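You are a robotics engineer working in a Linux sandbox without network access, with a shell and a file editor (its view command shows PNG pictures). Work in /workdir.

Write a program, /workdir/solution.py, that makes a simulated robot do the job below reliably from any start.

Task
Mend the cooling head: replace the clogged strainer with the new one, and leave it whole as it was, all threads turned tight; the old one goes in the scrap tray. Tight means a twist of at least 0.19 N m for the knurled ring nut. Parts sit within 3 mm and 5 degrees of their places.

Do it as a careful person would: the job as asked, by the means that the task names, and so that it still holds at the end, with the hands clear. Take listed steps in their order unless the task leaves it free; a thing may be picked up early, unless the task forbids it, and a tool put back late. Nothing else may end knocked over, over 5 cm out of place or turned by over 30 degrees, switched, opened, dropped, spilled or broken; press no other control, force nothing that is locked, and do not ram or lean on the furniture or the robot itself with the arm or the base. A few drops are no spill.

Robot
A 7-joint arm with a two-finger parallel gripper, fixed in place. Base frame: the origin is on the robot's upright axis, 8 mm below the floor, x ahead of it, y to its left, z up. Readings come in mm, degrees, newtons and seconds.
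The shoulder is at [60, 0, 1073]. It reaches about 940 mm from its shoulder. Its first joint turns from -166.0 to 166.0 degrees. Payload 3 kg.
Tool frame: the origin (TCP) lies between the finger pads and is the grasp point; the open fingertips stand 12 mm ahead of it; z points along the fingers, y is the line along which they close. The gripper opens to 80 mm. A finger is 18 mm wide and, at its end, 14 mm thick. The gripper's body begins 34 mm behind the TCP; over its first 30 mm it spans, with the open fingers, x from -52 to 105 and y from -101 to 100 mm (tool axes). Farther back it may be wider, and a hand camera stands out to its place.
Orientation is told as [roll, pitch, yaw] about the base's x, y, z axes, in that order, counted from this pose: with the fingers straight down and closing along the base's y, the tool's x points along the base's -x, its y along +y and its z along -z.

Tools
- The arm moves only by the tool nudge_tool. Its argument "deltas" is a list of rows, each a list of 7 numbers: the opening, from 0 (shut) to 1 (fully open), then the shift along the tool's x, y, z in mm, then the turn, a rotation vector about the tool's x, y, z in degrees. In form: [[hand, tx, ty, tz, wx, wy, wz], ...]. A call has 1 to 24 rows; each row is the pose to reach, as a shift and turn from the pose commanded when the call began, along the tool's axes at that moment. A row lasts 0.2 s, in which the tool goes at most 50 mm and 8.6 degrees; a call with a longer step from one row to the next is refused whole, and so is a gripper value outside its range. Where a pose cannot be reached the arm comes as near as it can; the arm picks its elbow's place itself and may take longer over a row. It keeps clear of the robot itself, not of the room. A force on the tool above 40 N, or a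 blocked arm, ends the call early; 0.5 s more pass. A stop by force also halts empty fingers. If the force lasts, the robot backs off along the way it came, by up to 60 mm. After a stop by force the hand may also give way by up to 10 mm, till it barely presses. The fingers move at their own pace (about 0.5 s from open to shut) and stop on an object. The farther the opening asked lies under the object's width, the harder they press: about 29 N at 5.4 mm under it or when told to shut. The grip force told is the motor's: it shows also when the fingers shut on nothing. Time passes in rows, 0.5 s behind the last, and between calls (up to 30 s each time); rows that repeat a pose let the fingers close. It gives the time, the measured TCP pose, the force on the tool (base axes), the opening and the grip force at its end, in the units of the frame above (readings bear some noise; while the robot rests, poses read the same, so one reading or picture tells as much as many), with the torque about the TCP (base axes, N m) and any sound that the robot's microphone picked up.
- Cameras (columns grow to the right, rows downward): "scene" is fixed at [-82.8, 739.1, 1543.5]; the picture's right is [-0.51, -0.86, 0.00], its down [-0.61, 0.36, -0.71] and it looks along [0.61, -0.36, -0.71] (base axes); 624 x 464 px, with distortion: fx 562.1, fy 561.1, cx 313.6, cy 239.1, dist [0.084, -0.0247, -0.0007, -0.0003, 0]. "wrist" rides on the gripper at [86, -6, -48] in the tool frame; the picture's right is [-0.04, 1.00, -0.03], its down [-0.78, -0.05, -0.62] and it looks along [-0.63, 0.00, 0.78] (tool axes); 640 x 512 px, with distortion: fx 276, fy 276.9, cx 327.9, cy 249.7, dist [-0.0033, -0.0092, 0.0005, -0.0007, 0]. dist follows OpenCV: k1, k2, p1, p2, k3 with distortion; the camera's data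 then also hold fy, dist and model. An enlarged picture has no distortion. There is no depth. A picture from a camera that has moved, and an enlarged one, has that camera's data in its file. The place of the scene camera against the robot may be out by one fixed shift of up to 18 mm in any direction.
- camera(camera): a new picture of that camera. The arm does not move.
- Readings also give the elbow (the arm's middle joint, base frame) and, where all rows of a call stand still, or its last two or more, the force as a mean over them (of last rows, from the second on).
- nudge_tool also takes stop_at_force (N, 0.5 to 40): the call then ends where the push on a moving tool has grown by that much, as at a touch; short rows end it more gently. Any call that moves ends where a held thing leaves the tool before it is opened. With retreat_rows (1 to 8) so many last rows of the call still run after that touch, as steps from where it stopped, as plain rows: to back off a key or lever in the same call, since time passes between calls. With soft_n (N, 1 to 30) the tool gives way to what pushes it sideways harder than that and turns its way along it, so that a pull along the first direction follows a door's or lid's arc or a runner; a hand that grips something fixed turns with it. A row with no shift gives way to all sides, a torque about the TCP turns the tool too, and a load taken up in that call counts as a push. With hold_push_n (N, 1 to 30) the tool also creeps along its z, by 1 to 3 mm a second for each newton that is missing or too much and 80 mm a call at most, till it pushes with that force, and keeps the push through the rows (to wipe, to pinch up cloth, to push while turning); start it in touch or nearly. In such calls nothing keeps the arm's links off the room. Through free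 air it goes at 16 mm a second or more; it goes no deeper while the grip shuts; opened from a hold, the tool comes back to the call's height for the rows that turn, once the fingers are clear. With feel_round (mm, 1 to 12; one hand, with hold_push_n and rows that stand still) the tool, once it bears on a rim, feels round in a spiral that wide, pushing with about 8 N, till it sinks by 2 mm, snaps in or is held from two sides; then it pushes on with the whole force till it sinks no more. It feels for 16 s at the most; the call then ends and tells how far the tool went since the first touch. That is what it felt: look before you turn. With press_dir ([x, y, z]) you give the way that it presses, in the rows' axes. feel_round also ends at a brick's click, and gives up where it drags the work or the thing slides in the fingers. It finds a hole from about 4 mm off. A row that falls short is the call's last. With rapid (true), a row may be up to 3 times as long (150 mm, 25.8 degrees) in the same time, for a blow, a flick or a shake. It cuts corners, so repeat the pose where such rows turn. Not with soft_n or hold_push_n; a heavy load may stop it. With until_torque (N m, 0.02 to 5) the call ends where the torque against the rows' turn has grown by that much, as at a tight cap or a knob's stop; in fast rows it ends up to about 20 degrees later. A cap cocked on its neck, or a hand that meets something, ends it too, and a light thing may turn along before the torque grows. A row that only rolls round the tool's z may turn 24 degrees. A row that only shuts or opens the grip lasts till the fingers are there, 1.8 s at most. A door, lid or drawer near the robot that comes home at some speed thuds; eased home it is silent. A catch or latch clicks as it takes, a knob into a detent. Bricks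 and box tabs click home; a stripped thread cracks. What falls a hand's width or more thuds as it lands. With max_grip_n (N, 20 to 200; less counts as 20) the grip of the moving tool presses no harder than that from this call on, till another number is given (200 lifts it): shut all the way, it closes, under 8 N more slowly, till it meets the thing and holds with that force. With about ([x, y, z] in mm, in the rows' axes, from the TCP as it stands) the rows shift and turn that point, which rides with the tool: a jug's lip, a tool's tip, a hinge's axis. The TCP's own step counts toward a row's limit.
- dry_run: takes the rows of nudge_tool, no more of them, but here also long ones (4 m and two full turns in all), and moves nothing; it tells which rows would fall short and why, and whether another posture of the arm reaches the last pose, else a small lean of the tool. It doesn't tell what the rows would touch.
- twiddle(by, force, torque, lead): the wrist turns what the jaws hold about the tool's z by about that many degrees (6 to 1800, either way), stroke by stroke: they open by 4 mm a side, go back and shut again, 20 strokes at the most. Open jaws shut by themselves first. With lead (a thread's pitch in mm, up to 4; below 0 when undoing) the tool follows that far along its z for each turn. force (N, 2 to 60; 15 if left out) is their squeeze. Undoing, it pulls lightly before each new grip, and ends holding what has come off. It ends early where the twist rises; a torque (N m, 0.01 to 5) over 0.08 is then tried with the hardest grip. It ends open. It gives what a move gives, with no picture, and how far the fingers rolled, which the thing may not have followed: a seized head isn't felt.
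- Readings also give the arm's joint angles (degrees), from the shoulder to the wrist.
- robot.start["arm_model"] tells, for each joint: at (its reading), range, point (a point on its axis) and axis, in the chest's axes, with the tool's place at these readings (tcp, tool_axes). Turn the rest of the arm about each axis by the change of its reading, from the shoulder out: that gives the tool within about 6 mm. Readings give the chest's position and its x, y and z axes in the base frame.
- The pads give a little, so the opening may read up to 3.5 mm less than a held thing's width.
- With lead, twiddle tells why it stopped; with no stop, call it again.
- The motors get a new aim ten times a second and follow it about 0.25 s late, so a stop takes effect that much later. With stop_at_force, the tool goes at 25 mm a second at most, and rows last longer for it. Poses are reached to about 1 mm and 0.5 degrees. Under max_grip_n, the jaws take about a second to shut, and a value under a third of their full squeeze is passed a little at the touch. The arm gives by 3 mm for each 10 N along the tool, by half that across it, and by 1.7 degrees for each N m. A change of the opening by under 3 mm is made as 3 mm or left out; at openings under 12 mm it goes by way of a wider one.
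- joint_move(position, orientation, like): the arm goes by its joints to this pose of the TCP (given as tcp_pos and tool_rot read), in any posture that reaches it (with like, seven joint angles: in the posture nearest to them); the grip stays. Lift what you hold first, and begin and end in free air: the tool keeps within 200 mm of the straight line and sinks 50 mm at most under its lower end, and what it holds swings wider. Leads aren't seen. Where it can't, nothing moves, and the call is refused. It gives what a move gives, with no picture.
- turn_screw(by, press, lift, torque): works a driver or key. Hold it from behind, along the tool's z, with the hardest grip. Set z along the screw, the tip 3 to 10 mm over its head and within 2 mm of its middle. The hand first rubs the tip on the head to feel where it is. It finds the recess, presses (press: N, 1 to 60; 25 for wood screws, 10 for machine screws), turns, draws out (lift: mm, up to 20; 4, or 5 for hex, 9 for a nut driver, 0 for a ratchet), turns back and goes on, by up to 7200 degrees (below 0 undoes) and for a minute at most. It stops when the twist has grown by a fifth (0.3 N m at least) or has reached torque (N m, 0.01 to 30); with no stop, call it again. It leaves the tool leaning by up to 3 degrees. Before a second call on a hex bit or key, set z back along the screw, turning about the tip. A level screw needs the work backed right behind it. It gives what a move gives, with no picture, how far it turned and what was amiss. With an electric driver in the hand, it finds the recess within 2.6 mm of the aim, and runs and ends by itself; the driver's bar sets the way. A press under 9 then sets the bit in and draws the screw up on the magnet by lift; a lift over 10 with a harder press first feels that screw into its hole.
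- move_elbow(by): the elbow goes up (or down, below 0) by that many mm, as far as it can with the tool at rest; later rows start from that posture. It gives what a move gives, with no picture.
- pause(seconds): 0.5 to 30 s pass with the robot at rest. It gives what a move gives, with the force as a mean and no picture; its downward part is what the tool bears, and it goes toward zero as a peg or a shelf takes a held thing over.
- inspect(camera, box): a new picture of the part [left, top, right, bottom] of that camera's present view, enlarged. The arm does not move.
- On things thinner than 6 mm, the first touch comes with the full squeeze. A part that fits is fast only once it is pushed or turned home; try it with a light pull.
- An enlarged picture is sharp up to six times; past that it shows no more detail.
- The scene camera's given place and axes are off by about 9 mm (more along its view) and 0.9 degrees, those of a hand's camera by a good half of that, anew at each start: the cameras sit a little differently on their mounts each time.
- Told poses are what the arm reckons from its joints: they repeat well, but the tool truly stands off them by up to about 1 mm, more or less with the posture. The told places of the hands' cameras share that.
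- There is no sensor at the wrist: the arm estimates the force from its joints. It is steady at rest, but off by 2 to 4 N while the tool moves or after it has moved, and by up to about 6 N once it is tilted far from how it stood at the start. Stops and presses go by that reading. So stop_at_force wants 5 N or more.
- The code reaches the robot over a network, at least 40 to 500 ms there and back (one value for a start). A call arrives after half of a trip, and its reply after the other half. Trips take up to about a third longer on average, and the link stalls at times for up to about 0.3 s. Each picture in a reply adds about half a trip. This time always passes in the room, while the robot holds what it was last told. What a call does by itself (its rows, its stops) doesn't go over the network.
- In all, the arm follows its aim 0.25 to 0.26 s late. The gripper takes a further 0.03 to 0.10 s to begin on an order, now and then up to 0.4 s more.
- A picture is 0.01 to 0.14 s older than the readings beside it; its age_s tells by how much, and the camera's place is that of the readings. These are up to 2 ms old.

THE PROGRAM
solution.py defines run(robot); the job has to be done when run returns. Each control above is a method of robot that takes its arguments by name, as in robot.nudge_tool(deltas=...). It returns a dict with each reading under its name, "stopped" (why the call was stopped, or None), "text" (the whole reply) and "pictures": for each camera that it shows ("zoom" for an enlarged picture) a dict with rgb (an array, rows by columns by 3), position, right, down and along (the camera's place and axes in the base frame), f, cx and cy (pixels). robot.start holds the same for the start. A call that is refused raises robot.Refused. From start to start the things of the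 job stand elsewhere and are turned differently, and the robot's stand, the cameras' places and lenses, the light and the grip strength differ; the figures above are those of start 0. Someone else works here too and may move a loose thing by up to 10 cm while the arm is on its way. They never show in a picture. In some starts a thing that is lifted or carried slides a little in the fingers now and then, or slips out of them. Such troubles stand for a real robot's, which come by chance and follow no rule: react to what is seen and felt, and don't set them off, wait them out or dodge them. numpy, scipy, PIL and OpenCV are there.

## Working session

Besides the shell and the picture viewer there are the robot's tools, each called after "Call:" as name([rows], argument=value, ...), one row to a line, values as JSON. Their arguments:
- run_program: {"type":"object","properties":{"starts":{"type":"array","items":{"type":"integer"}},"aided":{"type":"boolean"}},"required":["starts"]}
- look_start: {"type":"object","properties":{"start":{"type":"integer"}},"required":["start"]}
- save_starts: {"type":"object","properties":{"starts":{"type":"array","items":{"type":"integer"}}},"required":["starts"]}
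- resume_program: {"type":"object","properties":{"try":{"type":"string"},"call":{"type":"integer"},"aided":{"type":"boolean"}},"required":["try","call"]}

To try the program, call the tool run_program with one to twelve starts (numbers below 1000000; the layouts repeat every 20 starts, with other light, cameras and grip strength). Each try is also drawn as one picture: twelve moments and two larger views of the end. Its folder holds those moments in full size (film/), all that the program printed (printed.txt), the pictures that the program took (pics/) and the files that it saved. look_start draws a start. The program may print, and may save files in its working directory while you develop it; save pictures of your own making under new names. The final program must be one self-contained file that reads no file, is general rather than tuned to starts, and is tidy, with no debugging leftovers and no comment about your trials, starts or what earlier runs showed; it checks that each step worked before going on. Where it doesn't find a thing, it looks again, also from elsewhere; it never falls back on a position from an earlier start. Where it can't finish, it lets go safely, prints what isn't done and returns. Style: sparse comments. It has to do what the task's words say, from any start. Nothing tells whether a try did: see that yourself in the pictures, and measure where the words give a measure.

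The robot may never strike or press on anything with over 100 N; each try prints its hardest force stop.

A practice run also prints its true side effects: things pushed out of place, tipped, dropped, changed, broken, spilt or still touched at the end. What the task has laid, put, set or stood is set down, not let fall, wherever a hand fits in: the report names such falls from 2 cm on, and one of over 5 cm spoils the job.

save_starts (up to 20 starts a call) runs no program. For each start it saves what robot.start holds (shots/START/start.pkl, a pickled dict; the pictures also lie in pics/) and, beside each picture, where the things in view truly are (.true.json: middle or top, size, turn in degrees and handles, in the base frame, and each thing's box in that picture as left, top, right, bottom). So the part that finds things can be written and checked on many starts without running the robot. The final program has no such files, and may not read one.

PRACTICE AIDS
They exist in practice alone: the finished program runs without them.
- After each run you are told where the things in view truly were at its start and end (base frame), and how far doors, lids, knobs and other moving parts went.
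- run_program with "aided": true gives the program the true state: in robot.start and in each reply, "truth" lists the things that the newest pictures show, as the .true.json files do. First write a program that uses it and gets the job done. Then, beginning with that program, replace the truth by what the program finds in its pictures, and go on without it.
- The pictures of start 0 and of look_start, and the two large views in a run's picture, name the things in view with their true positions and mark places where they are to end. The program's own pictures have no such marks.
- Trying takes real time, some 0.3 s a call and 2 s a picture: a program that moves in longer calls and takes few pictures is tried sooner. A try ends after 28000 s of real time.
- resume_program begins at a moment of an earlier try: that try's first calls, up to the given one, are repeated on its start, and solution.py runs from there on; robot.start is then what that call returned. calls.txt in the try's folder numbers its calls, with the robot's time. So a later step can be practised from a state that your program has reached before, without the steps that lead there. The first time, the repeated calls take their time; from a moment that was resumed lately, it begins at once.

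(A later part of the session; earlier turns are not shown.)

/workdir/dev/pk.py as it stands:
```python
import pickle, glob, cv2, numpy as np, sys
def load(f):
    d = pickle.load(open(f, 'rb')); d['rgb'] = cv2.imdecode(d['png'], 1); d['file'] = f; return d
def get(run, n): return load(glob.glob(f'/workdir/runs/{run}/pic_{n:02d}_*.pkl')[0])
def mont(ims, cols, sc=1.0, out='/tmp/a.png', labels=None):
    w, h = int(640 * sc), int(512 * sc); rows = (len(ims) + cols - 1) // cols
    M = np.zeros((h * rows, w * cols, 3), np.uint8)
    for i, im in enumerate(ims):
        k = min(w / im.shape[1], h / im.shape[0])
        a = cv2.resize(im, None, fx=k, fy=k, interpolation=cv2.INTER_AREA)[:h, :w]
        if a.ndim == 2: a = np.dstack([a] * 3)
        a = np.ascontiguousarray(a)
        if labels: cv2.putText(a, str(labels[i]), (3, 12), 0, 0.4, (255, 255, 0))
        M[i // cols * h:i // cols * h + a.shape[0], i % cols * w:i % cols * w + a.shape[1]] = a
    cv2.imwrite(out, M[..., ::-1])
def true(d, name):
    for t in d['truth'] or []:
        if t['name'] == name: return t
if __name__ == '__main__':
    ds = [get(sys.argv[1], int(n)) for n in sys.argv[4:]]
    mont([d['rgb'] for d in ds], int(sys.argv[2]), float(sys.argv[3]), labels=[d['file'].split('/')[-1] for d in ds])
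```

```bash
cd /workdir && cat dev/p0_head.py dev/p1_vision.py
```

```text
"""Replace the cooling head's strainer: nut off, cap off, swap, cap on, nut tight."""
import heapq
import itertools

import cv2
import numpy as np
from scipy.optimize import least_squares
from scipy.spatial.transform import Rotation

EX, EY, EZ = np.eye(3)
TOOL_DOWN = np.diag([-1.0, 1.0, -1.0])


class Failed(Exception):
    """The job cannot go on."""


class Retry(Exception):
    """A step went wrong in a way that a fresh look and another try may mend."""


def turn(axis, degrees=1.0):
    return Rotation.from_rotvec(np.asarray(axis, float) * degrees, degrees=True).as_matrix()


def turn_vector(R):
    return Rotation.from_matrix(R).as_rotvec(degrees=True)


def tool_axes(rpy):
    return Rotation.from_euler("xyz", rpy, degrees=True).as_matrix() @ TOOL_DOWN


def pointing_down(yaw):
    return turn(EZ, yaw) @ TOOL_DOWN


def unit(v):
    return v / np.maximum(np.linalg.norm(v, axis=-1, keepdims=True), 1e-9)


def norm(v):
    return np.linalg.norm(v, axis=-1)


def wrap(angle, period=360.0):
    return (angle + period / 2) % period - period / 2


def bearing(v):
    return np.degrees(np.arctan2(v[1], v[0]))


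def angle_between(a, b):
    return np.degrees(np.arccos(np.clip(unit(a) @ unit(b), -1, 1)))


def swing(a, b):
    """The smallest turn that takes direction a to direction b."""
    return turn(unit(np.cross(a, b)), angle_between(a, b))


def count_alike(R, others):
    """How many of the other orientations lie within about 13 degrees of R."""
    return sum(np.trace(R.T @ other) > 2.95 for other in others)


def at_height(p, z):
    return np.array([p[0], p[1], z], float)


def grid(*axes):
    return np.stack(np.meshgrid(*axes, indexing="ij"), -1).reshape(-1, len(axes)).astype(float)


def best(scored):
    return max(scored, key=lambda item: item[0])


def span(half, step):
    n = int(np.ceil(half / step))
    return np.arange(-n, n + 1) * step


class Lathe:
    """A solid of revolution: an anticlockwise (radius, height) outline and its sharp rims."""

    CELL = 0.1

    def __init__(self, outline, rims, x=0.0):
        self.outline, self.rims, self.origin = np.array(outline, float), rims, x * EX
        self.low = self.outline[:, 1].min() - 1
        cells = np.round((self.outline - [0, self.low]) / self.CELL).astype(np.int32)
        mask = np.zeros(cells.max(0)[::-1] + 10, np.uint8)
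        cv2.fillPoly(mask, [cells], 1)
        self.mask = cv2.erode(mask, np.ones((3, 3), np.uint8)).astype(bool)

    def contains(self, points):
        q = points - self.origin
        col = np.hypot(q[..., 0], q[..., 1]) / self.CELL + 0.5
        row = (q[..., 2] - self.low) / self.CELL + 0.5
        rows, cols = self.mask.shape
        return self.mask[np.clip(row, 0, rows - 1).astype(int), np.minimum(col, cols - 1).astype(int)]

    def edges(self, eye, step):
        """Points and tangents of the rims and of the silhouette seen from eye."""
        eye = eye - self.origin
        points, tangents = [], []
        for r, z in self.outline[self.rims]:
            a = np.linspace(0, 2 * np.pi, max(12, int(2 * np.pi * r / step)), endpoint=False)
            points.append(np.stack([r * np.cos(a), r * np.sin(a), 0 * a + z], 1))
            tangents.append(np.stack([-np.sin(a), np.cos(a), 0 * a], 1))
        for (r0, z0), (r1, z1) in zip(self.outline, self.outline[1:]):
            if z1 - z0 < 2.5:
                continue
            cosine = (r0 + (r1 - r0) * (eye[2] - z0) / (z1 - z0)) / max(norm(eye[:2]), 1e-6)
            if abs(cosine) > 0.98:
                continue
            n = max(2, int((z1 - z0) / step))
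            for a in np.arctan2(eye[1], eye[0]) + np.arccos(cosine) * np.array([1, -1]):
                out = np.array([np.cos(a), np.sin(a), 0])
                along = (r1 - r0) * out + (z1 - z0) * EZ
                points.append(r0 * out + z0 * EZ + np.outer((np.arange(n) + 0.5) / n, along))
                tangents.append(np.tile(unit(along), (n, 1)))
        return np.vstack(points) + self.origin, np.vstack(tangents)


# Proportions of the parts in mm; their common size factor is measured at each start.
NIPPLE = [(0, 30), (3.2, 30), (3.2, 34.5), (4, 34.6), (2.77, 43.05), (0, 43.05)]
CAP = [Lathe([(11.6, 0), (17.86, 0), (17.86, 2.95), (15.1, 2.95), (15.1, 29), (13.78, 30), (0, 30),
              (0, 20), (11.6, 20)], [0, 1, 2, 3, 5]), Lathe(NIPPLE, [3, 4], 7), Lathe(NIPPLE, [3, 4], -7)]
NUT = [Lathe([(18.6, 1.1), (19.9, 0), (23.4, 0), (24, 1.2), (24, 14.2), (23.32, 15), (16.32, 15), (16.32, 10),
              (18.6, 10)], [0, 1, 2, 5, 6])]
STRAINER = [Lathe([(7.33, 0), (9.84, 0), (10.9, 1.18), (10.9, 28.82), (9.84, 30), (7.33, 30)], [0, 1, 2, 3, 4, 5])]
NECK = [Lathe([(11.5, 0), (18.62, 0), (18.62, 10.8), (17.53, 11.8), (12.55, 11.8), (11.5, 10.6)], [1, 3, 4, 5])]
NECK_TOP, NUT_SEAT, STRAINER_SEAT = 72.0, 66.6, 59.8
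CLOSED_HEAD = CAP + [Lathe(NUT[0].outline + [0, NUT_SEAT - NECK_TOP], NUT[0].rims)]
HEAD_BOXES = [[(-182, -47, 0), (51, 47, 10)], [(-26, -26, 0), (26, 26, 60)],
              [(-34, -33, 0), (-27, 33, 66)], [(-168, -25, 0), (-34, 25, 59)]]
# Shares of a model's edges that a picture has to confirm.
SURE, FOUND, LIKELY = 0.78, 0.64, 0.58


class Body:
    """A shape with the place of its foot, its axes and its size factor."""

    def __init__(self, shape, p, R=np.eye(3), size=1.0):
        self.shape, self.p, self.R, self.size = shape, np.array(p, float), R, size
        self.height = size * max(s.outline[:, 1].max() for s in shape)
        self.radius = size * max(s.outline[:, 0].max() for s in shape)
        self.axis = R[:, 2]
        self.centre = self.p + self.axis * self.height / 2
        self.tilt = angle_between(self.axis, EZ)
        self.yaw = bearing(R[:, 0])

    def moved(self, shift=0.0, R=np.eye(3)):
        """The body turned about its centre and shifted."""
        return Body(self.shape, self.centre + shift + R @ (self.p - self.centre), R @ self.R, self.size)

    def flipped(self):
        return self.moved(R=turn(self.R[:, 0], 180))

    def carried(self, start, end):
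        """The body moved along with a tool that goes from one pose to another."""
        R = end[1] @ start[1].T
        return Body(self.shape, end[0] + R @ (self.p - start[0]), R @ self.R, self.size)

    def rims(self):
        return self.p + self.size * np.vstack([s.edges(1e3 * EZ, 5)[0] for s in self.shape]) @ self.R.T

    def bottom(self):
        return self.rims()[:, 2].min()

    def contains(self, points):
        local = (points - self.p) @ self.R / self.size
        return np.any([s.contains(local) for s in self.shape], axis=0)

    def edges(self, view, others=(), step=1.5):
        """Edge points and tangents that nothing hides from the view."""
        eye = (view.eye - self.p) @ self.R / self.size
        points, tangents = map(np.vstack, zip(*[s.edges(eye, step) for s in self.shape]))
        points, tangents = self.p + self.size * points @ self.R.T, tangents @ self.R.T
        reach = np.cumsum(np.linspace(0.4, 1.8, 50))
        rays = points[:, None] + unit(view.eye - points)[:, None] * reach[:, None]
        hidden = np.any([b.contains(rays).any(1) for b in (self, *others)], axis=0)
        keep = np.flatnonzero(~hidden & view.shows(points))
        cells = view.project(points[keep]) // (0.7 * step * view.pixels_per_mm(self.centre))
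        keep = keep[np.unique(cells @ [1, 4096], return_index=True)[1]]
        return points[keep], tangents[keep]


class View:
    """An undistorted picture. mount is the camera's true shift and turn in its own axes."""

    def __init__(self, picture, mount=np.zeros(6), hand=None):
        self.focal = np.array([picture["f"], picture.get("fy", picture["f"])], float)
        self.middle = np.array([picture["cx"], picture["cy"]], float)
        self.rgb = np.ascontiguousarray(picture["rgb"], np.uint8)
        self.extent = np.array(self.rgb.shape[1::-1])
        if np.any(picture.get("dist", 0)):
            K = np.array([[self.focal[0], 0, self.middle[0]], [0, self.focal[1], self.middle[1]], [0, 0, 1]])
            maps = cv2.initUndistortRectifyMap(K, np.array(picture["dist"], float), None, K,
                                               tuple(map(int, self.extent)), cv2.CV_32FC1)
            self.rgb = cv2.remap(self.rgb, *maps, cv2.INTER_LINEAR, borderMode=cv2.BORDER_REPLICATE)
        self.told_eye = np.array(picture["position"], float)
        self.told_axes = np.array([picture[k] for k in ("right", "down", "along")], float).T
        self.hand = hand
        self.slopes = {}
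        self.remount(mount)

    def remount(self, mount):
        self.eye = self.told_eye + self.told_axes @ mount[:3]
        self.axes = self.told_axes @ turn(mount[3:])

    def project(self, points):
        q = (points - self.eye) @ self.axes
        return self.middle + self.focal * q[..., :2] / np.maximum(q[..., 2:], 1.0)

    def ray(self, pixels):
        q = (np.asarray(pixels, float) - self.middle) / self.focal
        return unit(np.concatenate([q, np.ones_like(q[..., :1])], -1) @ self.axes.T)

    def on_level(self, pixels, z):
        d = self.ray(pixels)
        return self.eye + d * (z - self.eye[2]) / np.minimum(d[..., 2:], -1e-3)

    def pixels_per_mm(self, point):
        return self.focal[0] / max((point - self.eye) @ self.axes[:, 2], 1.0)

    def passes(self, points, others):
        """How near the lines of sight to the points pass by other points."""
        return norm(np.cross(unit(points - self.eye), others - self.eye))

    def past(self, points, bodies):
        """Whether the points are seen, and well clear of the bodies."""
        clear = [self.passes(points, b.centre) > np.hypot(b.radius, b.height / 2) + 7 for b in bodies]
        return np.all([self.shows(points), *clear], axis=0)

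    def shows(self, points):
        """Whether the points are in the picture and not behind the hand."""
        pixels = self.project(points)
        seen = np.all((pixels > 3) & (pixels < self.extent - 4), axis=-1)
        if self.hand is not None:
            p, R, gap = self.hand
            eye = (self.eye - p) @ R
            way = (points - self.eye) @ R + 1e-9
            for low, high in hand_boxes(gap)[:-2]:
                a, b = (low - eye) / way, (high - eye) / way
                enter, leave = np.minimum(a, b).max(-1), np.maximum(a, b).min(-1)
                seen &= ~((enter < leave) & (enter > 0) & (enter < 1))
        return seen

    def slope(self, blur):
        """Colour gradients along columns and rows, as the contrast of a step edge."""
        blur = round(max(blur, 1.0) * 2) / 2
        if blur not in self.slopes:
            tone = cv2.GaussianBlur(np.log(self.rgb.astype(np.float32) + 25), (0, 0), blur)
            gain = np.hypot(blur, 1.2) * 2.5 / 8
            self.slopes[blur] = [cv2.Sobel(tone, cv2.CV_32F, dx, 1 - dx, scale=gain) for dx in (1, 0)]
        return self.slopes[blur]

    def normals(self, points, tangents):
        pixels = self.project(points)
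        along = unit(self.project(points + 0.05 * tangents) - pixels)
        return pixels, along[..., ::-1] * [1, -1]

    def contrast(self, pixels, normals, blur):
        """Colour steps across and along the expected edges at these pixels."""
        gx, gy = (sample(g, pixels) for g in self.slope(blur))
        nx, ny = normals[..., :1].astype(np.float32), normals[..., 1:].astype(np.float32)
        return gx * nx + gy * ny, gy * nx - gx * ny


def hand_boxes(gap):
    """Boxes in the tool frame round the fingertips, fingers, palm, wrist and camera."""
    h = gap / 2
    boxes = [[(-9, h, -9), (9, h + 15, 12)], [(-9, -h - 15, -9), (9, -h, 12)],
             [(-11, h + 6, -36), (11, h + 28, -6)], [(-11, -h - 28, -36), (11, -h - 6, -6)],
             [(-52, -101, -110), (24, 101, -34)], [(-58, -58, -300), (58, 58, -110)],
             [(24, -35, -110), (106, 35, -33.5)]]
    return np.array(boxes, float)


def sample(image, pixels):
    return cv2.remap(image, pixels.astype(np.float32), None, cv2.INTER_LINEAR)


def search(view, bodies, shifts, blur_mm, others=(), keep=1):
    """Slide each body over the shifts; the placings whose edges match best, with their scores."""
    found = []
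    for body in bodies:
        points, tangents = body.edges(view, others, step=3.0)
        if len(points) < 15:
            continue
        normals = view.normals(points, tangents)[1]
        blur = blur_mm * view.pixels_per_mm(body.centre)
        across, along = view.contrast(view.project(points + shifts[:, None]), normals, blur)
        edge = np.maximum(norm(across) - 1.5 * norm(along), 0)
        score = (edge / (edge + 0.12)).sum(1) / (len(points) + 10)
        for _ in range(keep):
            top = score.argmax()
            found.append((score[top], body.moved(shifts[top])))
            score[norm(shifts - shifts[top]) < 4 * blur_mm] = 0
    return sorted(found, key=lambda f: -f[0])[:keep]


def match_edges(view, body, window_mm, others=()):
    """For each model edge point, the picture's best edge along its normal."""
    points, tangents = body.edges(view, others)
    if len(points) == 0:
        return points, np.zeros((0, 2)), np.zeros((0, 2)), np.zeros(0)
    scale = view.pixels_per_mm(body.centre)
    window = max(window_mm * scale, 2.5)
    offsets = np.linspace(-window, window, 25)
    across = along = 0
    for slide in (-0.5, 0.5, 0):
        pixels, normals = view.normals(points + slide * tangents, tangents)
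        line = pixels[:, None] + offsets[:, None] * normals[:, None]
        a, b = view.contrast(line, normals[:, None], window / 8)
        across, along = across + a / 3, along + b / 3
    edge = norm(across)
    before, here, after = edge[:, :-2], edge[:, 1:-1], edge[:, 2:]
    clear = np.maximum(edge - norm(along), 0)[:, 1:-1] * ((here >= before) & (here > after))
    merit = clear / (clear + 0.12)
    top = (merit * np.exp(-(offsets[1:-1] / window) ** 2)).argmax(1)
    pick = np.arange(len(points)), top
    bend = np.minimum(before[pick] - 2 * here[pick] + after[pick], -1e-9)
    fine = np.clip(0.5 * (before[pick] - after[pick]) / bend, -0.5, 0.5)
    offset = offsets[top + 1] + fine * (offsets[1] - offsets[0])
    local = (points - body.p) @ body.R / body.size
    return local, pixels + offset[:, None] * normals, normals, merit[pick]


def edge_errors(view, body, match):
    local, pixels, normals, _ = match
    off = view.project(body.p + body.size * local @ body.R.T) - pixels
    return (off * normals).sum(1) / view.pixels_per_mm(body.centre)


def support(view, body, others=()):
    """The share of the body's visible edges that the picture confirms."""
    match = match_edges(view, body, 0.7, others)
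    slack = max(0.3, 1.0 / view.pixels_per_mm(body.centre))
    hits = (abs(edge_errors(view, body, match)) < slack) & (match[3] > 0.25)
    return hits.sum() / (len(hits) + 10)


def fit(view, build, spread, others=(), windows=(0.9, 0.6, 0.45)):
    """Adjust the parameters of build() until the body's edges lie on the picture's edges."""
    spread = np.array(spread, float)
    x = np.zeros(len(spread))
    for window in windows:
        match = match_edges(view, build(x), window, others)

        def errors(trial):
            return np.concatenate([edge_errors(view, build(trial), match) * match[3], 0.1 * trial / spread])

        x = least_squares(errors, x, x_scale=spread, loss="cauchy", f_scale=window / 7, max_nfev=20).x
    return build(x)
```

```bash
cd /workdir && cat dev/p2_colour.py dev/p3_arm.py; cat dev/hooks.py dev/stick.py dev/lg dev/build
```

```text
# Hue range in degrees, least saturation, most brightness against the bench.
COLOURS = {"blue": (190, 255, 0.45, 9), "brass": (24, 66, 0.36, 9), "red": (325, 382, 0.45, 9),
           "green": (55, 170, 0.1, 0.6)}


def colour_mask(view, colour, stricter=0.0):
    rgb = cv2.GaussianBlur(view.rgb.astype(np.float32), (0, 0), 1.0) + 1
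    few = rgb[::4, ::4].reshape(-1, 3)
    greyness = few.min(1) / few.max(1)
    few = few[greyness >= min(0.72, np.quantile(greyness, 0.9))]
    white = np.median(few[few.sum(1) >= np.quantile(few.sum(1), 0.6)], axis=0)
    hue, saturation, value = cv2.split(cv2.cvtColor(rgb / white, cv2.COLOR_RGB2HSV))
    low, high, least, most = COLOURS[colour]
    return ((hue - low) % 360 < high - low) & (saturation > least + stricter) & (value < most) & (value > 0.06)


def blobs(mask, least):
    """The pixels of each connected patch."""
    mask = cv2.morphologyEx(mask.astype(np.uint8), cv2.MORPH_CLOSE, np.ones((3, 3), np.uint8))
    count, labels, stats, _ = cv2.connectedComponentsWithStats(mask)
    return [np.argwhere(labels == i)[:, ::-1].astype(np.float32) for i in range(1, count) if stats[i, 4] >= least]


def colour_share(view, body, colour):
    """How much of the body's outline is filled with the colour."""
    inside = np.zeros(view.rgb.shape[:2], np.uint8)
    cv2.fillConvexPoly(inside, cv2.convexHull(view.project(body.rims()).astype(np.int32)), 1)
    return colour_mask(view, colour)[inside > 0].sum() / (inside.sum() + 1)


def colour_spots(view, colour, z):
    """Middle and area of the patches of a colour, taken to lie at height z."""
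    spots = []
    for stricter in (0.0, 0.17):
        for pixels in blobs(colour_mask(view, colour, stricter), 5):
            point = view.on_level(pixels.mean(0), z)
            if view.shows(point):
                spots.append((point, len(pixels) / view.pixels_per_mm(point) ** 2))
    return spots


def view_shifts(view, point, across, step, deep, deep_step):
    """A grid of shifts across and along the line of sight to the point."""
    axes = swing(view.axes[:, 2], point - view.eye) @ view.axes
    return grid(span(across, step), span(across, step), span(deep, deep_step)) @ axes.T


def attitudes(shape):
    """Three lists of ways that a part may rest: standing, lying and leaning."""
    def tilted(tilts, spin_step):
        spins = range(0, 180, spin_step) if shape is CAP else [0]
        return [turn(EZ, heading) @ turn(EY, tilt) @ turn(EZ, spin) for tilt in tilts for spin in spins
                for heading in np.linspace(0, 360, int(1.1 + 29 * np.sin(np.radians(tilt))), endpoint=False)]

    if shape is NUT:
        return tilted([0, 180], 0), tilted([15, 30, 90, 150, 165], 0), tilted([45, 60, 75, 105, 120, 135], 0)
    return tilted([0], 15), tilted([96 if shape is CAP else 90], 36), tilted([15, 30, 45, 60, 75, 112], 45)


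def match_level(view, guess, others):
    """The best supported pose at the same height and lean as the guess, with its support."""
    def settle(start):
        return fit(view, lambda x: start.moved([*x[:2], 0], turn(start.axis, x[2])), [2, 2, 5], others)

    spins = span(24, 12) if guess.shape is CAP else [0]
    guesses = [guess.moved(R=turn(guess.axis, a)) for a in spins]
    found = [(0.0, guess)]
    for _, rough in search(view, guesses, grid(span(16, 1), span(16, 1), [0]), 0.6, others, keep=2):
        for _, start in search(view, [rough], grid(span(2.4, 0.3), span(2.4, 0.3), [0]), 0.2, others, keep=2):
            body = settle(settle(start))
            found.append((support(view, body, others), body))
    return best(found)


def match_part(view, guesses, deep, others):
    """The best supported pose near any of the guesses, with its support."""
    centre = guesses[0].centre
    distance = norm(centre - view.eye)
    coarse = view_shifts(view, centre, 15, 1.25, deep, 0.04 * distance)
    fine = view_shifts(view, centre, 2, 0.4, 0.045 * distance, 0.015 * distance)
    found = [(0.0, guesses[0])]
    for _, rough in search(view, guesses, coarse, 0.8, others, keep=6):
        leans = [rough.moved(R=turn(rough.R @ w)) for w in grid(span(5, 5), span(5, 5), [0])]
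        for _, start in search(view, leans, fine, 0.25, others, keep=2):
            body = fit(view, lambda x: start.moved(x[:3], turn(x[3:])), [10] * 6, others)
            leaning = abs(wrap(body.tilt, 90)) > 12
            found.append((support(view, body, others) - 0.05 * leaning, body))
        if best(found)[0] > SURE:
            break
    return best(found)


def match_held(view, guess):
    """The pose of a part in the fingers, where it can slide along the pads and swing between them."""
    R = view.hand[1]
    coarse, fine = (grid(span(reach, step), [0], span(reach, step)) @ R.T for reach, step in ((12, 1), (2.4, 0.3)))
    swings = [guess.moved(R=turn(R[:, 1], a)) for a in span(30, 6)]
    found = [(0.0, guess)]
    for rough in [guess] + [body for _, body in search(view, swings, coarse, 0.6, keep=5)]:
        for _, start in search(view, [rough.moved(R=turn(R[:, 1], a)) for a in span(4, 2)], fine, 0.2, keep=3):
            body = fit(view, lambda x: start.moved(R @ x[:3], turn(R @ x[3:])), [2, 0.5, 2, 1, 4, 5])
            found.append((support(view, body), body))
        if best(found)[0] > SURE:
            break
    return best(found)


def match_head(view, guess, across, deep, spins):
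    shifts = view_shifts(view, guess.centre, across, 1.25, deep, max(deep / 6, 3))
    for _, start in search(view, [guess.moved(R=turn(EZ, a)) for a in spins], shifts, 0.8):
        body = fit(view, lambda x: start.moved(x[:3], turn(EZ, x[3])), [deep] * 3 + [10], windows=(1.6, 1, 0.7, 0.5))
        return support(view, body), body
    return 0.0, guess


def calibrate(views, head):
    """Fit the head's place and size and the camera's mount, all but its height, to views of the closed head."""
    up = EZ @ views[0].told_axes
    spread = np.array([6, 6, 6, 0.6, 0.6, 0.6, 30, 30, 30, 10, 0.05])
    prior = np.array([*np.zeros(6), *head.p, head.yaw, head.size])

    def build(x):
        for view in views:
            view.remount(x[:6])
        return Body(head.shape, x[6:9], turn(EZ, x[9]), x[10])

    def solve(x, matches, scale):
        def errors(trial):
            body = build(trial)
            parts = [edge_errors(v, body, m) * m[3] for v, m in zip(views, matches)]
            return np.concatenate(parts + [0.3 * (trial - prior) / spread, [300 * trial[:3] @ up]])
        return least_squares(errors, x, x_scale=spread, loss="soft_l1", f_scale=scale).x

    alone = [match_head(view, head, 22, 24, [0])[1] for view in views]
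    x = solve(prior, [match_edges(view, body, 0.7) for view, body in zip(views, alone)], 0.3)
    for window in (1.0, 0.6, 0.5):
        body = build(x)
        x = solve(x, [match_edges(view, body, window) for view in views], 0.06)
    return build(x), x[:6]


def raised_points(views, bench):
    """Points on the edges of the tall things on the bench, from matching the views level by level."""
    first = views[0]
    rays = first.ray(np.dstack(np.meshgrid(*map(np.arange, first.extent))))
    rays /= np.minimum(rays[..., 2:], -1e-3)
    tones = [np.log(view.rgb.astype(np.float32).mean(2) + 25) for view in views]
    detail = [cv2.GaussianBlur(tone, (0, 0), 1.0) - cv2.GaussianBlur(tone, (0, 0), 3.0) for tone in tones]
    heights = np.arange(-24, 330, 4.0)
    misfits = []
    for height in heights:
        points = first.eye + rays * (bench + height - first.eye[2])
        squares = [(sample(d, view.project(points)) - detail[0]) ** 2 for view, d in zip(views[1:], detail[1:])]
        misfits.append(cv2.blur(np.mean(squares, axis=0), (7, 7)))
    misfits = np.array(misfits)
    least, height = misfits.min(0), heights[misfits.argmin(0)]
    sure = (least < 0.25 * cv2.blur(detail[0] ** 2, (7, 7))) & (misfits[heights < 12].min(0) > 3 * least)
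    sure &= (abs(detail[0]) > 0.008) & (height > 44)
    points = first.eye + rays[sure] * (bench + height[sure, None] - first.eye[2])
    cells, counts = np.unique(np.round(points[first.shows(points)] / 8), axis=0, return_counts=True)
    return 8 * cells[counts >= 3]


def cell_tones(view, cells):
    """The picture laid out on a map of the bench."""
    return np.log(sample(cv2.GaussianBlur(view.rgb, (0, 0), 0.8), view.project(cells)) + 25.0)


def plain_cells(views, cells, limit):
    """Which cells of a map of the bench show no edge."""
    tone = cv2.GaussianBlur(np.median([cell_tones(view, cells) for view in views], axis=0), (0, 0), 1.0)
    edges = np.hypot(*np.gradient(tone, axis=(0, 1))).max(2) > limit
    _, labels, stats, _ = cv2.connectedComponentsWithStats(edges.astype(np.uint8))
    return ~edges | (stats[labels, 4] < 12)
class Arm:
    """Moves in the base frame and takes pictures."""

    MID_YAW = 45.0

    def __init__(self, robot):
        self.robot, self.state = robot, robot.start
        self.p, self.R = self.pose()
        self.opening = 80.0
        self.mount = np.zeros(6)
        self.shoulder = np.array(robot.start["chest position"]) + robot.start["arm_model"]["point"][0]
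        self.idle_twists = []

    def pose(self):
        return np.array(self.state["tcp_pos"], float), tool_axes(self.state["tool_rot"])

    def gap(self):
        return self.state["finger_gap"]

    def twist(self):
        """The torque that resists a clockwise turn, less what the arm reads when it is free."""
        return self.state["wrist_torque"][2] - np.median(self.idle_twists[-40:])

    def outward(self, p):
        return bearing(p - self.shoulder)

    def split(self, p, R):
        """Lean and yaw of the tool, the yaw counted within the wrist's range."""
        lean = swing(-EZ, R[:, 2])
        middle = self.outward(p) + self.MID_YAW
        return turn_vector(lean), middle + wrap(bearing(-lean.T @ R[:, 0]) - middle)

    def stretch(self, p, R):
        """How far the wrist is beyond an easy reach."""
        return max(norm(p - 210 * R[:, 2] - self.shoulder) - 760, 0)

    def may_reach(self, p, R):
        return self.stretch(p, R) < 60 and abs(self.split(p, R)[1] - self.outward(p) - self.MID_YAW) < 152

    def line(self, start, end, step, turn_step=7.5):
        (lean0, yaw0), (lean1, yaw1) = self.split(*start), self.split(*end)
        n = max(norm(end[0] - start[0]) / step, (norm(lean1 - lean0) + abs(yaw1 - yaw0)) / turn_step, 1)
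        return [(start[0] + t * (end[0] - start[0]),
                 turn(lean0 + t * (lean1 - lean0)) @ pointing_down(yaw0 + t * (yaw1 - yaw0)))
                for t in np.linspace(0, 1, int(np.ceil(n)) + 1)[1:]]

    def row(self, p, R):
        return [self.opening / 80, *map(float, (p - self.p) @ self.R), *map(float, turn_vector(self.R.T @ R))]

    def send(self, rows, p, R, **limits):
        """Run rows that end at p, R and keep track of the commanded pose. False if they ended early."""
        self.state = self.robot.nudge_tool(deltas=rows, **limits)
        at, axes = self.pose()
        stopped = self.state["stopped"] or ""
        if "on the row's line" in stopped and norm(turn_vector(self.R.T @ R)) < 1:
            way = unit(p - self.p)
            p = self.p + way * ((at - self.p) @ way)
        elif stopped:
            p, R = at, axes
        short = norm(at - p) > 7 or norm(turn_vector(R.T @ axes)) > 3 or "out of reach" in self.state["text"]
        self.p, self.R = (at, axes) if short else (p, R)
        if not (stopped or short) and norm(np.array(self.state["contact_force"])) < 4 and norm(at - p) < 2:
            self.p, self.R = p + 0.25 * (at - p), R @ turn(turn_vector(R.T @ axes), 0.2)
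            if self.opening > 0 and R[2, 2] < -0.99:
                self.idle_twists.append(self.state["wrist_torque"][2])
        return not (stopped or short)

    def move(self, p, R=None, step=40.0, **limits):
        poses = self.line((self.p, self.R), (np.array(p, float), self.R if R is None else R), step)
        while poses:
            part, poses = poses[:22], poses[22:]
            if not self.send([self.row(*pose) for pose in part], *part[-1], **limits):
                return False
        return True

    def reaches(self, p, R):
        rows = np.array([self.row(*pose) for pose in self.line((self.p, self.R), (p, R), 200, 40)])
        for before, row in zip(rows, rows[1:]):
            if norm(row[4:] - before[4:]) > 180:
                row[4:] -= 360 * unit(row[4:])
        return "would fall short" not in self.robot.dry_run(deltas=rows.tolist())["text"]

    def roll(self, degrees, step=22.0, **limits):
        """Turn about the tool's z; above 0 is clockwise as seen from the wrist."""
        angles = np.linspace(0, degrees, int(np.ceil(abs(degrees) / step)) + 1)[1:]
        rows = [[self.opening / 80, 0, 0, 0, 0, 0, float(a)] for a in angles]
        return self.send(rows, self.p, self.R @ turn(EZ, degrees), **limits)

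    def rock(self):
        """Go round in a small, dying circle, twisting to and fro."""
        poses = [(self.p + turn(EZ, 720 * t) @ [1.7 - t, 0, 0], turn(EZ, 15 * np.sin(np.pi * t)) @ self.R)
                 for t in np.linspace(0, 1, 17)] + [(self.p, self.R)]
        self.send([self.row(*pose) for pose in poses], *poses[-1])

    def jaws(self, opening):
        self.opening = float(np.clip(opening, 0, 80))
        self.send([self.row(self.p, self.R)] * 4, self.p, self.R)

    def look(self, camera="wrist"):
        picture = self.robot.camera(camera=camera)["pictures"][camera]
        return self.as_view(picture, camera)

    def as_view(self, picture, camera):
        return View(picture, self.mount, (*self.pose(), self.gap())) if camera == "wrist" else View(picture)

    def zoom(self, point, radius, camera="wrist"):
        """An enlarged picture of the ball of that radius round the point."""
        start = self.robot.start
        data = start["pictures"][camera]
        lens = View(data, self.mount if camera == "wrist" else np.zeros(6))
        if camera == "wrist":
            p, R = self.pose()
            point = start["tcp_pos"] + tool_axes(start["tool_rot"]) @ R.T @ (point - p)
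        ball = (point + radius * unit(grid(*[(-1, 0, 1)] * 3)) - lens.eye) @ lens.axes
        flat = np.clip(ball[:, :2] / np.maximum(ball[:, 2:], 1), -1.5, 1.5)
        k1, k2 = data["dist"][:2]
        r2 = (flat ** 2).sum(1, keepdims=True)
        pixels = lens.middle + lens.focal * flat * (1 + k1 * r2 + k2 * r2 ** 2)
        half = lens.extent / 2 * np.clip((np.ptp(pixels, axis=0) / lens.extent).max(), 1 / 6, 1)
        middle = np.clip((pixels.min(0) + pixels.max(0)) / 2, half, lens.extent - half)
        box = [int(round(v)) for v in (*(middle - half), *(middle + half))]
        return self.as_view(self.robot.inspect(camera=camera, box=box)["pictures"]["zoom"], camera)




# ---- development hooks
import pickle, time, traceback
np.set_printoptions(precision=2, suppress=True, linewidth=200, legacy='1.25')
LOG = open('log.txt', 'w'); TAG = ['']
def log(*a): print(*a, file=LOG, flush=True)
class Spy:
    def __init__(s, robot): s.r = robot; s.start = robot.start; s.last = robot.start; s.n = 0; s.calls = 0; s.truth = {}
    def __getattr__(s, name):
        def call(**kw):
            r = getattr(s.r, name)(**kw); s.calls += 1
            who = '/'.join(f.name for f in traceback.extract_stack()[:-1] if f.name not in ('run', '<module>', '_run_code', '_run_module_as_main', 'send', 'go', 'wrapped', '<lambda>', '<listcomp>', '<genexpr>', 'move', 'look_round', 'survey', 'put_together'))
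            for t in r.get('truth') or []: s.truth[t['name']] = t
            if name in ('camera', 'inspect'):
                s.n += 1; d = dict(r['pictures']['zoom' if name == 'inspect' else kw['camera']])
                d['png'] = cv2.imencode('.png', d.pop('rgb'))[1]; d['truth'] = r.get('truth'); d['camera'] = kw['camera']; d['who'] = who; d['mount'] = s.job.arm.mount.copy()
                d['state'] = {k: v for k, v in s.last.items() if k not in ('pictures', 'text', 'truth')}
                pickle.dump(d, open(f'pic_{s.n:02d}_{TAG[0] or name}.pkl', 'wb'))
                log(f'  #{s.calls} pic', s.n, who, [(t['name'][:5], t['centre'], t['yaw'], t['tilt']) for t in r.get('truth') or [] if 'ring nut' in t['name'] or 'water cap' in t['name'] or 'strainer' in t['name']])
            elif name == 'dry_run':
                log(f'  #{s.calls} dry', r['text'][:200].replace('\n', ' '))
            else:
                s.last = l = r
                extra = [x[:150] for x in l['text'].split('\n') if x.split(':')[0] not in ('time','tcp_pos','tool_rot','contact_force','wrist_torque','finger_gap','grasp_force','joint angles','elbow','chest position','chest axes','mean force',"joints allow a turn about the tool's z of")]
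                log(f'  #{s.calls}', who, 't', l['time'], 'p', l['tcp_pos'], 'rot', l['tool_rot'], 'F', l['contact_force'], 'Tz', l['wrist_torque'][2], 'gap', l['finger_gap'], l['grasp_force'], 'q7', l['joint angles'][6], extra or '')
            return r
        return call
def _show(r):
    if isinstance(r, Body): return f'<{r.centre} bot {r.bottom():.1f} tilt {r.tilt:.1f} yaw {r.yaw:.1f} s {r.size:.3f}>'
    if isinstance(r, Tray): return f'<tray {r.centre} {r.half}>'
    if isinstance(r, np.ndarray) and r.shape == (3, 3): return str(Rotation.from_matrix(r @ TOOL_DOWN).as_euler('xyz', degrees=True).round(1))
    if isinstance(r, tuple): return ' '.join(map(_show, r))
    if isinstance(r, float): return f'{r:.2f}'
    return str(r)
def _trace(f):
    def wrapped(*a, **k):
        t = time.process_time(); r = f(*a, **k); log('>', f.__name__, _show(r), f'({time.process_time() - t:.1f}s)'); return r
    return wrapped
for _n in ('match_level', 'match_part', 'match_held', 'calibrate'): globals()[_n] = _trace(globals()[_n])
for _n in ('choose', 'spot_head', 'feel_nut', 'measure_head', 'look_in_hand', 'seated', 'pull_up', 'close_up', 'in_tray', 'off_head'): setattr(Job, _n, _trace(getattr(Job, _n)))
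Site.look_again = _trace(Site.look_again); Tray.find = staticmethod(_trace(Tray.find)); Arm.twist = _trace(Arm.twist)
_print = print
def print(*a, **k):
    if 'file' not in k: _print('!!', *a, file=LOG, flush=True)
    _print(*a, **k)
_run = run; _init = Job.__init__
def _job_init(self, robot):
    robot.job = self; _init(self, robot)
Job.__init__ = _job_init
def run(robot):
    global SPY
    SPY = Spy(robot); SPY.Refused = robot.Refused
    try: _run(SPY)
    except Exception: log(traceback.format_exc()); raise
    finally:
        log('cpu', time.process_time())
        s = SPY.job.site
        if s: pickle.dump({k: v for k, v in s.__dict__.items() if k not in ('socket', 'first_view')}, open('site.pkl', 'wb'))

# ---- development: wedge the strainer in the cap before the cap is lifted
_draw = Job.draw_off; _rock = Arm.rock; _N = [0]; _MODE = [None]
def _stuck(self):
    t = {k['name'][:5]: k for k in self.arm.robot.camera(camera='wrist')['truth']}
    o = t.get('clogg'); return not o or o['centre'][2] > self.site.seat(self.old).centre[2] + 4
def _draw_stuck(self, part):
    arm = self.arm
    if part is not self.cap or not _MODE[0]: return _draw(self, part)
    mode, _MODE[0] = _MODE[0], None
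    c = at_height(self.site.neck - self.in_hand(arm.R).p, arm.p[2] + 0.7)
    for n in range(6):
        for a in range(0, 450, 90): arm.move(c + turn(EZ, a + 35 * n) @ [3.0, 0, 0], step=1)
        arm.move(c); ok = arm.move(c + 23 * EZ, step=5, stop_at_force=16); s = _stuck(self)
        arm.move(c, step=3, stop_at_force=8)
        if s: break
    if mode == 'norock': Arm.rock = lambda s: None
    try: _draw(self, part)
    finally: Arm.rock = _rock
    print(mode, 'wedged', s, n, ok, '-> stuck', _stuck(self))
Job.draw_off = _draw_stuck
_steps = Job.steps
def _stick_steps(self):
    def test():
        for mode in ('rock', 'rock', 'norock'):
            _MODE[0] = mode
            self.take_cap_off()
            if mode == 'rock': self.bring(self.cap, self.mount, self.seated)
    steps = _steps(self)
    return steps[:2] + [('test', test)] + steps[3:4]
Job.steps = _stick_steps
#!/bin/bash
# lg RUN [grep args]
r=$1; shift; f=/workdir/runs/$r/log.txt
if [ $# = 0 ]; then cat $f; else grep -E "$@" $f; fi | sed -E "s/np\.float64//g; s/'//g; s/\.0([],)])/\1/g; s/, / /g; s/ +/ /g; s/bring\///; s/ Tz [-0-9.]+//; s/ q7 [-0-9.]+//; s/ s [01]\.[0-9]+>/>/" | cut -c1-${W:-230}
#!/bin/bash
cd /workdir/dev; cat p0_head.py p1_vision.py p2_colour.py p3_arm.py p4_job.py "$@" > ../solution.py; python3 -m py_compile ../solution.py
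```

```bash
cd /workdir && ls runs | tail -8; W=260 dev/lg 028_start12 '^>|!!|pic' | grep -v 'choose' | sed -n 40,130p
```

```text
023_start109
024_start103
025_start103
026_start103
027_start103
028_start12
028_start3
028_start6
 #57 pick/unscrew/grip_nut/grip/jaws t 90.9 p [616.9 -215.8 811.2] rot [-0.3 0 -89.2] F [0.5 -1.4 -0.5] gap 49.6 34.0 
 #58 pick/unscrew/roll t 94.4 p [617.4 -216.3 812.2] rot [-0.2 0.2 150.8] F [-0.4 -5.6 0.5] gap 49.6 34.2 
 #59 pick/unscrew t 95.7 p [617.4 -216.4 812.2] rot [-0.2 0 150.7] F [2.9 -4.6 -8.4] gap 49.6 33.9 
 #60 pick/unscrew t 96.6 p [617.4 -216.4 812.2] rot [-0.1 0 150.5] F [0.6 -3.2 -1.3] gap 49.6 34.2 
 #61 pick/unscrew/release/jaws t 98.3 p [617.1 -216.2 811.7] rot [-0.1 0 150.5] F [0.8 -2.7 -1.3] gap 60.5 0.0 
 #62 pick/unscrew/grip_nut/turn_hand_to/roll t 101.3 p [617.1 -216.5 811.6] rot [0.2 0.2 -89.4] F [0.6 -1.7 -1.1] gap 60.5 0.0 
 #63 pick/unscrew/grip_nut t 102.2 p [616.9 -216.7 812.8] rot [0.1 0.1 -89.2] F [0.4 -1.8 -1] gap 60.5 0.0 
 #64 pick/unscrew/grip_nut/grip/jaws t 104.0 p [616.8 -216.8 812.8] rot [-0.2 0 -89.3] F [1.4 -4.1 -1] gap 49.6 34.2 
 #65 pick/unscrew/roll t 107.7 p [616.7 -215.8 814] rot [-0.1 0.1 151.3] F [-3.7 -1.2 4] gap 49.6 33.7 
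 #66 pick/unscrew t 108.9 p [616.8 -215.8 814.1] rot [0 0 151] F [0.3 -2 -8.2] gap 49.6 34.3 
 #67 pick/unscrew t 109.8 p [616.7 -215.9 814] rot [0 0 150.9] F [-4.3 -0.2 -0.3] gap 49.6 34.0 
 #68 pick/unscrew/release/jaws t 111.5 p [616.9 -216.1 812.8] rot [0 0 150.9] F [-0.7 -1.1 -0.8] gap 60.5 0.1 
 #69 pick/unscrew/grip_nut/turn_hand_to/roll t 114.4 p [617.3 -215.9 812.5] rot [-0.3 0 -89.8] F [0.6 -1.7 1] gap 60.5 0.0 
 #70 pick/unscrew/grip_nut t 115.3 p [616.8 -216 813.7] rot [-0.3 0 -89.3] F [0.5 -1.8 1.6] gap 60.5 0.0 
 #71 pick/unscrew/grip_nut/grip/jaws t 117.0 p [616.7 -215.9 813.5] rot [0.1 0.1 -89.3] F [0.7 -1.9 2] gap 49.6 34.0 
 #72 pick/unscrew/roll t 120.7 p [617.7 -216.4 814.7] rot [0 0.2 151.2] F [-1.4 -6.2 2.2] gap 49.6 33.6 
 #73 pick/unscrew t 122.0 p [617.7 -216.4 814.7] rot [0 0.3 151.3] F [2.7 -7.2 -6.8] gap 49.6 34.1 
 #74 pick/unscrew t 122.9 p [617.7 -216.4 814.7] rot [0 0.2 151.3] F [-0.1 -5.9 0.5] gap 49.6 33.7 
 #75 pick/unscrew/release/jaws t 124.4 p [616.8 -216.1 814.6] rot [0 0.3 150.8] F [-0.5 -2.3 -0.1] gap 60.5 0.1 
 #76 pick/unscrew/grip_nut/turn_hand_to/roll t 128.0 p [617.2 -216.6 813.3] rot [-0.2 -0.1 -89.1] F [-0.9 -0.6 -0.7] gap 60.5 0.1 
 #77 pick/unscrew/grip_nut t 128.9 p [617.2 -216.4 814.5] rot [-0.2 -0.1 -89.1] F [-1.1 -0.6 -1.1] gap 60.5 0.1 
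 #78 pick/unscrew/grip_nut/grip/jaws t 130.6 p [616.8 -216.3 814.4] rot [-0.2 -0.1 -89.1] F [-0.8 -0.3 -1.1] gap 49.6 33.5 
 #79 pick/unscrew/roll t 134.1 p [617.3 -216 814.9] rot [-0.1 0.2 151.3] F [-0.6 0 3.2] gap 49.6 33.7 
 #80 pick/unscrew t 135.4 p [617.1 -215.8 818.9] rot [-0.1 0.2 151] F [-0.4 -1.6 0] gap 49.6 34.4 
 #81 pick/_draw_stuck/draw_off t 138.3 p [616.8 -216 873.1] rot [-0.1 0.2 151] F [-0.5 -1.4 -2.1] gap 49.6 34.0 
 #82 pic 20 look_in_hand/zoom [(new s [620 -363 736] 93 0) (water [617 -216 819] -99 0) (knurl [617 -216 861] 16 0)]
> match_held 0.89 <[ 616.82 -215.88 861.31] bot 853.1 tilt 0.4 yaw -157.7> (0.3s)
> look_in_hand True (0.3s)
 #91 pic 21 park/look [(new s [620 -363 736] 93 0) (water [617 -216 819] -99 0) (knurl [517 -186 790] -143 0)]
> look_again True (0.1s)
 #97 pic 22 locate/look_at/zoom [(new s [620 -363 736] 93 0) (water [617 -216 819] -99 0) (knurl [517 -186 728] -143 0)]
> match_level 0.73 <[ 517.72 -186.77 727.71] bot 719.7 tilt 0.0 yaw 42.6> (0.3s)
> match_part 0.77 <[ 517.15 -186.63 728.51] bot 720.4 tilt 0.3 yaw 40.8> (1.5s)
> match_part 0.77 <[ 517.39 -186.69 728.17] bot 720.0 tilt 0.3 yaw -0.2> (1.6s)
> off_head True (0.0s)
 #103 pic 23 test/take_cap_off/locate/look_at/zoom [(new s [620 -363 736] 93 0) (water [617 -216 819] -99 0) (knurl [517 -186 728] -143 0)]
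> match_level 0.84 <[ 617.09 -216.24 819.84] bot 796.8 tilt 0.0 yaw 81.4> (0.5s)
> off_head False (0.0s)
 #104 test/take_cap_off/pick t 174.0 p [617.2 -216.5 876.7] rot [0 0 -8.9] F [0.5 -1.8 -0.7] gap 48.7 0.1 
 #105 test/take_cap_off/pick t 176.8 p [617 -216.3 824.6] rot [0 0 -8.9] F [0.5 -2 0.3] gap 48.7 0.1 
 #106 test/take_cap_off/pick/grip/jaws t 178.5 p [616.9 -216.3 824.7] rot [0 0 -8.9] F [0.5 -1.9 0.2] gap 31.9 34.4 
 #107 test/take_cap_off/pick/_draw_stuck t 180.8 p [619.5 -216 825.2] rot [0 0.2 -8.9] F [-2.6 -1.8 0.8] gap 31.9 34.1 
 #108 test/take_cap_off/pick/_draw_stuck t 182.4 p [617.9 -213.9 825.4] rot [-0.1 0 -8.9] F [0.8 -3.1 0.2] gap 31.9 33.9 
 #109 test/take_cap_off/pick/_draw_stuck t 184.1 p [614.5 -216.4 825.3] rot [0 0 -8.9] F [0.9 -0.9 -1.5] gap 31.9 34.1 
 #110 test/take_cap_off/pick/_draw_stuck t 185.8 p [616.9 -218.8 825.5] rot [0 0.1 -8.9] F [0.4 -1.9 -2.2] gap 31.9 33.4 
 #111 test/take_cap_off/pick/_draw_stuck t 187.5 p [619.6 -216.7 825.7] rot [0 0 -8.9] F [0 -2.5 -2.9] gap 31.9 34.1 
 #112 test/take_cap_off/pick/_draw_stuck t 188.4 p [617.2 -216.3 825.6] rot [0 0 -8.9] F [0.9 -1.6 -4.1] gap 31.9 34.3 
 #113 test/take_cap_off/pick/_draw_stuck t 189.9 p [614.5 -215.8 830.8] rot [0.1 0.7 -8.9] F [-0.7 -0.8 2.1] gap 31.9 33.9 ["stopped in row 4: the force on the tool changed by as much as was asked; the commanded pose now lies on the rows line as far along as t
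 #114 pic 24 test/take_cap_off/pick/_draw_stuck/_stuck [(new s [620 -363 736] 93 0) (water [614 -215 823] -98 10) (knurl [517 -186 728] -143 0)]
 #115 test/take_cap_off/pick/_draw_stuck t 191.7 p [615.9 -216.2 829.1] rot [0 0.1 -8.9] F [2.5 -3.2 -0.5] gap 31.9 34.4 ["stopped in row 2: the force on the tool changed by as much as was asked; the commanded pose now lies on the rows line as far along as the
> seated True (0.0s)
 #116 test/take_cap_off/pick/_draw_stuck/draw_off t 193.1 p [613.6 -215.7 833.3] rot [0.1 0.4 -8.9] F [0 -2 -1.2] gap 31.9 34.1 
 #117 test/take_cap_off/pick/_draw_stuck/draw_off/rock t 197.3 p [614.3 -215.6 833] rot [0.1 0.5 -9] F [1.8 0.4 -3.6] gap 31.9 33.8 
 #118 test/take_cap_off/pick/_draw_stuck/draw_off t 198.7 p [613.5 -216.1 846.8] rot [0.1 0.5 -8.9] F [0.8 -0.5 -2.2] gap 31.9 33.3 
 #119 pic 25 test/take_cap_off/pick/_draw_stuck/_stuck [(new s [620 -363 736] 93 0) (water [613 -215 839] -98 8) (knurl [517 -186 728] -143 0) (clogg [616 -216 799] -99 0)]
!! rock wedged True 0 False -> stuck False
 #120 pic 26 test/take_cap_off/look_in_hand/zoom [(new s [620 -363 736] 93 0) (water [613 -215 839] -98 9) (knurl [517 -186 728] -143 0) (clogg [616 -216 799] -99 0)]
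> match_held 0.84 <[ 613.53 -216. 839.16] bot 813.7 tilt 8.3 yaw 82.0> (0.4s)
> look_in_hand True (0.4s)
 #127 pic 27 test/take_cap_off/park/look [(new s [620 -363 736] 93 0) (water [503 -285 795] -67 0) (knurl [517 -186 728] -143 0) (clogg [616 -216 799] -99 0)]
> look_again True (0.1s)
 #136 pic 28 test/take_cap_off/locate/look_at/zoom [(new s [620 -363 736] 93 0) (water [504 -285 743] -67 0) (knurl [517 -186 728] -143 0)]
> match_level 0.79 <[ 503.71 -285.45 742.74] bot 719.8 tilt 0.0 yaw 112.4> (0.4s)
> off_head True (0.0s)
 #138 pic 29 test/locate/look_at/zoom [(new s [620 -363 736] 93 0) (water [504 -285 743] -67 0) (knurl [517 -186 728] -143 0)]
> match_level 0.77 <[ 503.71 -285.45 742.74] bot 719.8 tilt 0.0 yaw 112.4> (0.4s)
> match_part 0.78 <[ 503.71 -285.46 742.74] bot 719.7 tilt 0.1 yaw 112.4> (1.5s)
> seated False (0.0s)
 #139 test/pick t 227.3 p [500.5 -284.5 799.2] rot [0.3 0.5 6.1] F [-1.5 -2.7 1.1] gap 49.0 0.1 
 #140 test/pick t 230.1 p [499.8 -284.4 747.2] rot [0.3 0.5 6.2] F [1 -1.9 -1.3] gap 49.0 0.1 
 #141 test/pick/grip/jaws t 231.8 p [499.6 -284.3 747.3] rot [0.3 0.5 6.2] F [0.8 -1.5 -1.2] gap 31.0 33.9 
 #142 test/pick t 233.5 p [499.5 -284.4 772.3] rot [0.3 0.5 6.1] F [0.9 -1.5 -1.9] gap 31.0 34.1 
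 #143 pic 30 test/look_in_hand/zoom [(new s [620 -363 736] 93 0) (water [503 -283 768] -68 1) (knurl [517 -186 728] -143 0)]
> match_held 0.39 <[ 509.28 -284.5 764.07] bot 740.8 tilt 0.8 yaw 107.2> (1.3s)
> look_in_hand False (1.3s)
 #147 pic 31 test/park/look [(new s [620 -363 736] 93 0) (water [503 -284 797] -83 1) (knurl [517 -186 728] -143 0)]
> look_again True (0.1s)
 #155 pic 32 test/locate/look_at/zoom [(new s [620 -363 736] 93 0) (water [503 -285 743] -83 0) (knurl [517 -186 728] -143 0)]
> match_level 0.85 <[ 503.09 -285.1 743.01] bot 720.0 tilt 0.0 yaw 97.2> (0.4s)
> seated False (0.0s)
 #156 test/pick t 252.1 p [500.1 -283.6 799.3] rot [0 0.6 -8.9] F [0.8 0.5 -0.2] gap 49.0 0.1 
 #157 test/pick t 254.8 p [499 -284.3 747.7] rot [0.1 0.6 -8.9] F [0.4 -0.5 0.1] gap 49.0 0.1 
 #158 test/pick/grip/jaws t 256.5 p [499 -284.2 747.8] rot [0.1 0.6 -8.9] F [0.4 -0.5 0.3] gap 31.0 34.7 
 #159 test/pick t 258.4 p [499.2 -283.8 772.6] rot [0 0.6 -8.9] F [0.5 -0.8 -2.4] gap 31.0 33.8 
 #160 pic 33 test/look_in_hand/zoom [(new s [620 -363 736] 93 0) (water [504 -284 767] -83 0) (knurl [517 -186 728] -143 0)]
> match_held 0.85 <[ 504. -284.21 767.75] bot 744.7 tilt 0.2 yaw 97.2> (0.3s)
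> look_in_hand True (0.4s)
 #167 pic 34 test/mount/look_in_hand/zoom [(new s [620 -363 736] 93 0) (water [614 -214 856] -99 0) (knurl [517 -186 728] -143 0) (clogg [616 -216 799] -99 0)]
> match_held 0.83 <[ 614.58 -214.87 855.98] bot 832.9 tilt 0.4 yaw 81.3> (0.3s)
> look_in_hand True (0.3s)
 #171 pic 35 test/mount/look_in_hand/zoom [(new s [620 -363 736] 93 0) (water [614 -214 857] -99 0) (knurl [517 -186 728] -143 0) (clogg [618 -215 822] -99 9)]
```

```bash
cd /workdir/dev && python3 pk.py 028_start12 4 0.5 24 25 26 27 28 29 30 33
```

```text
(no output)
```

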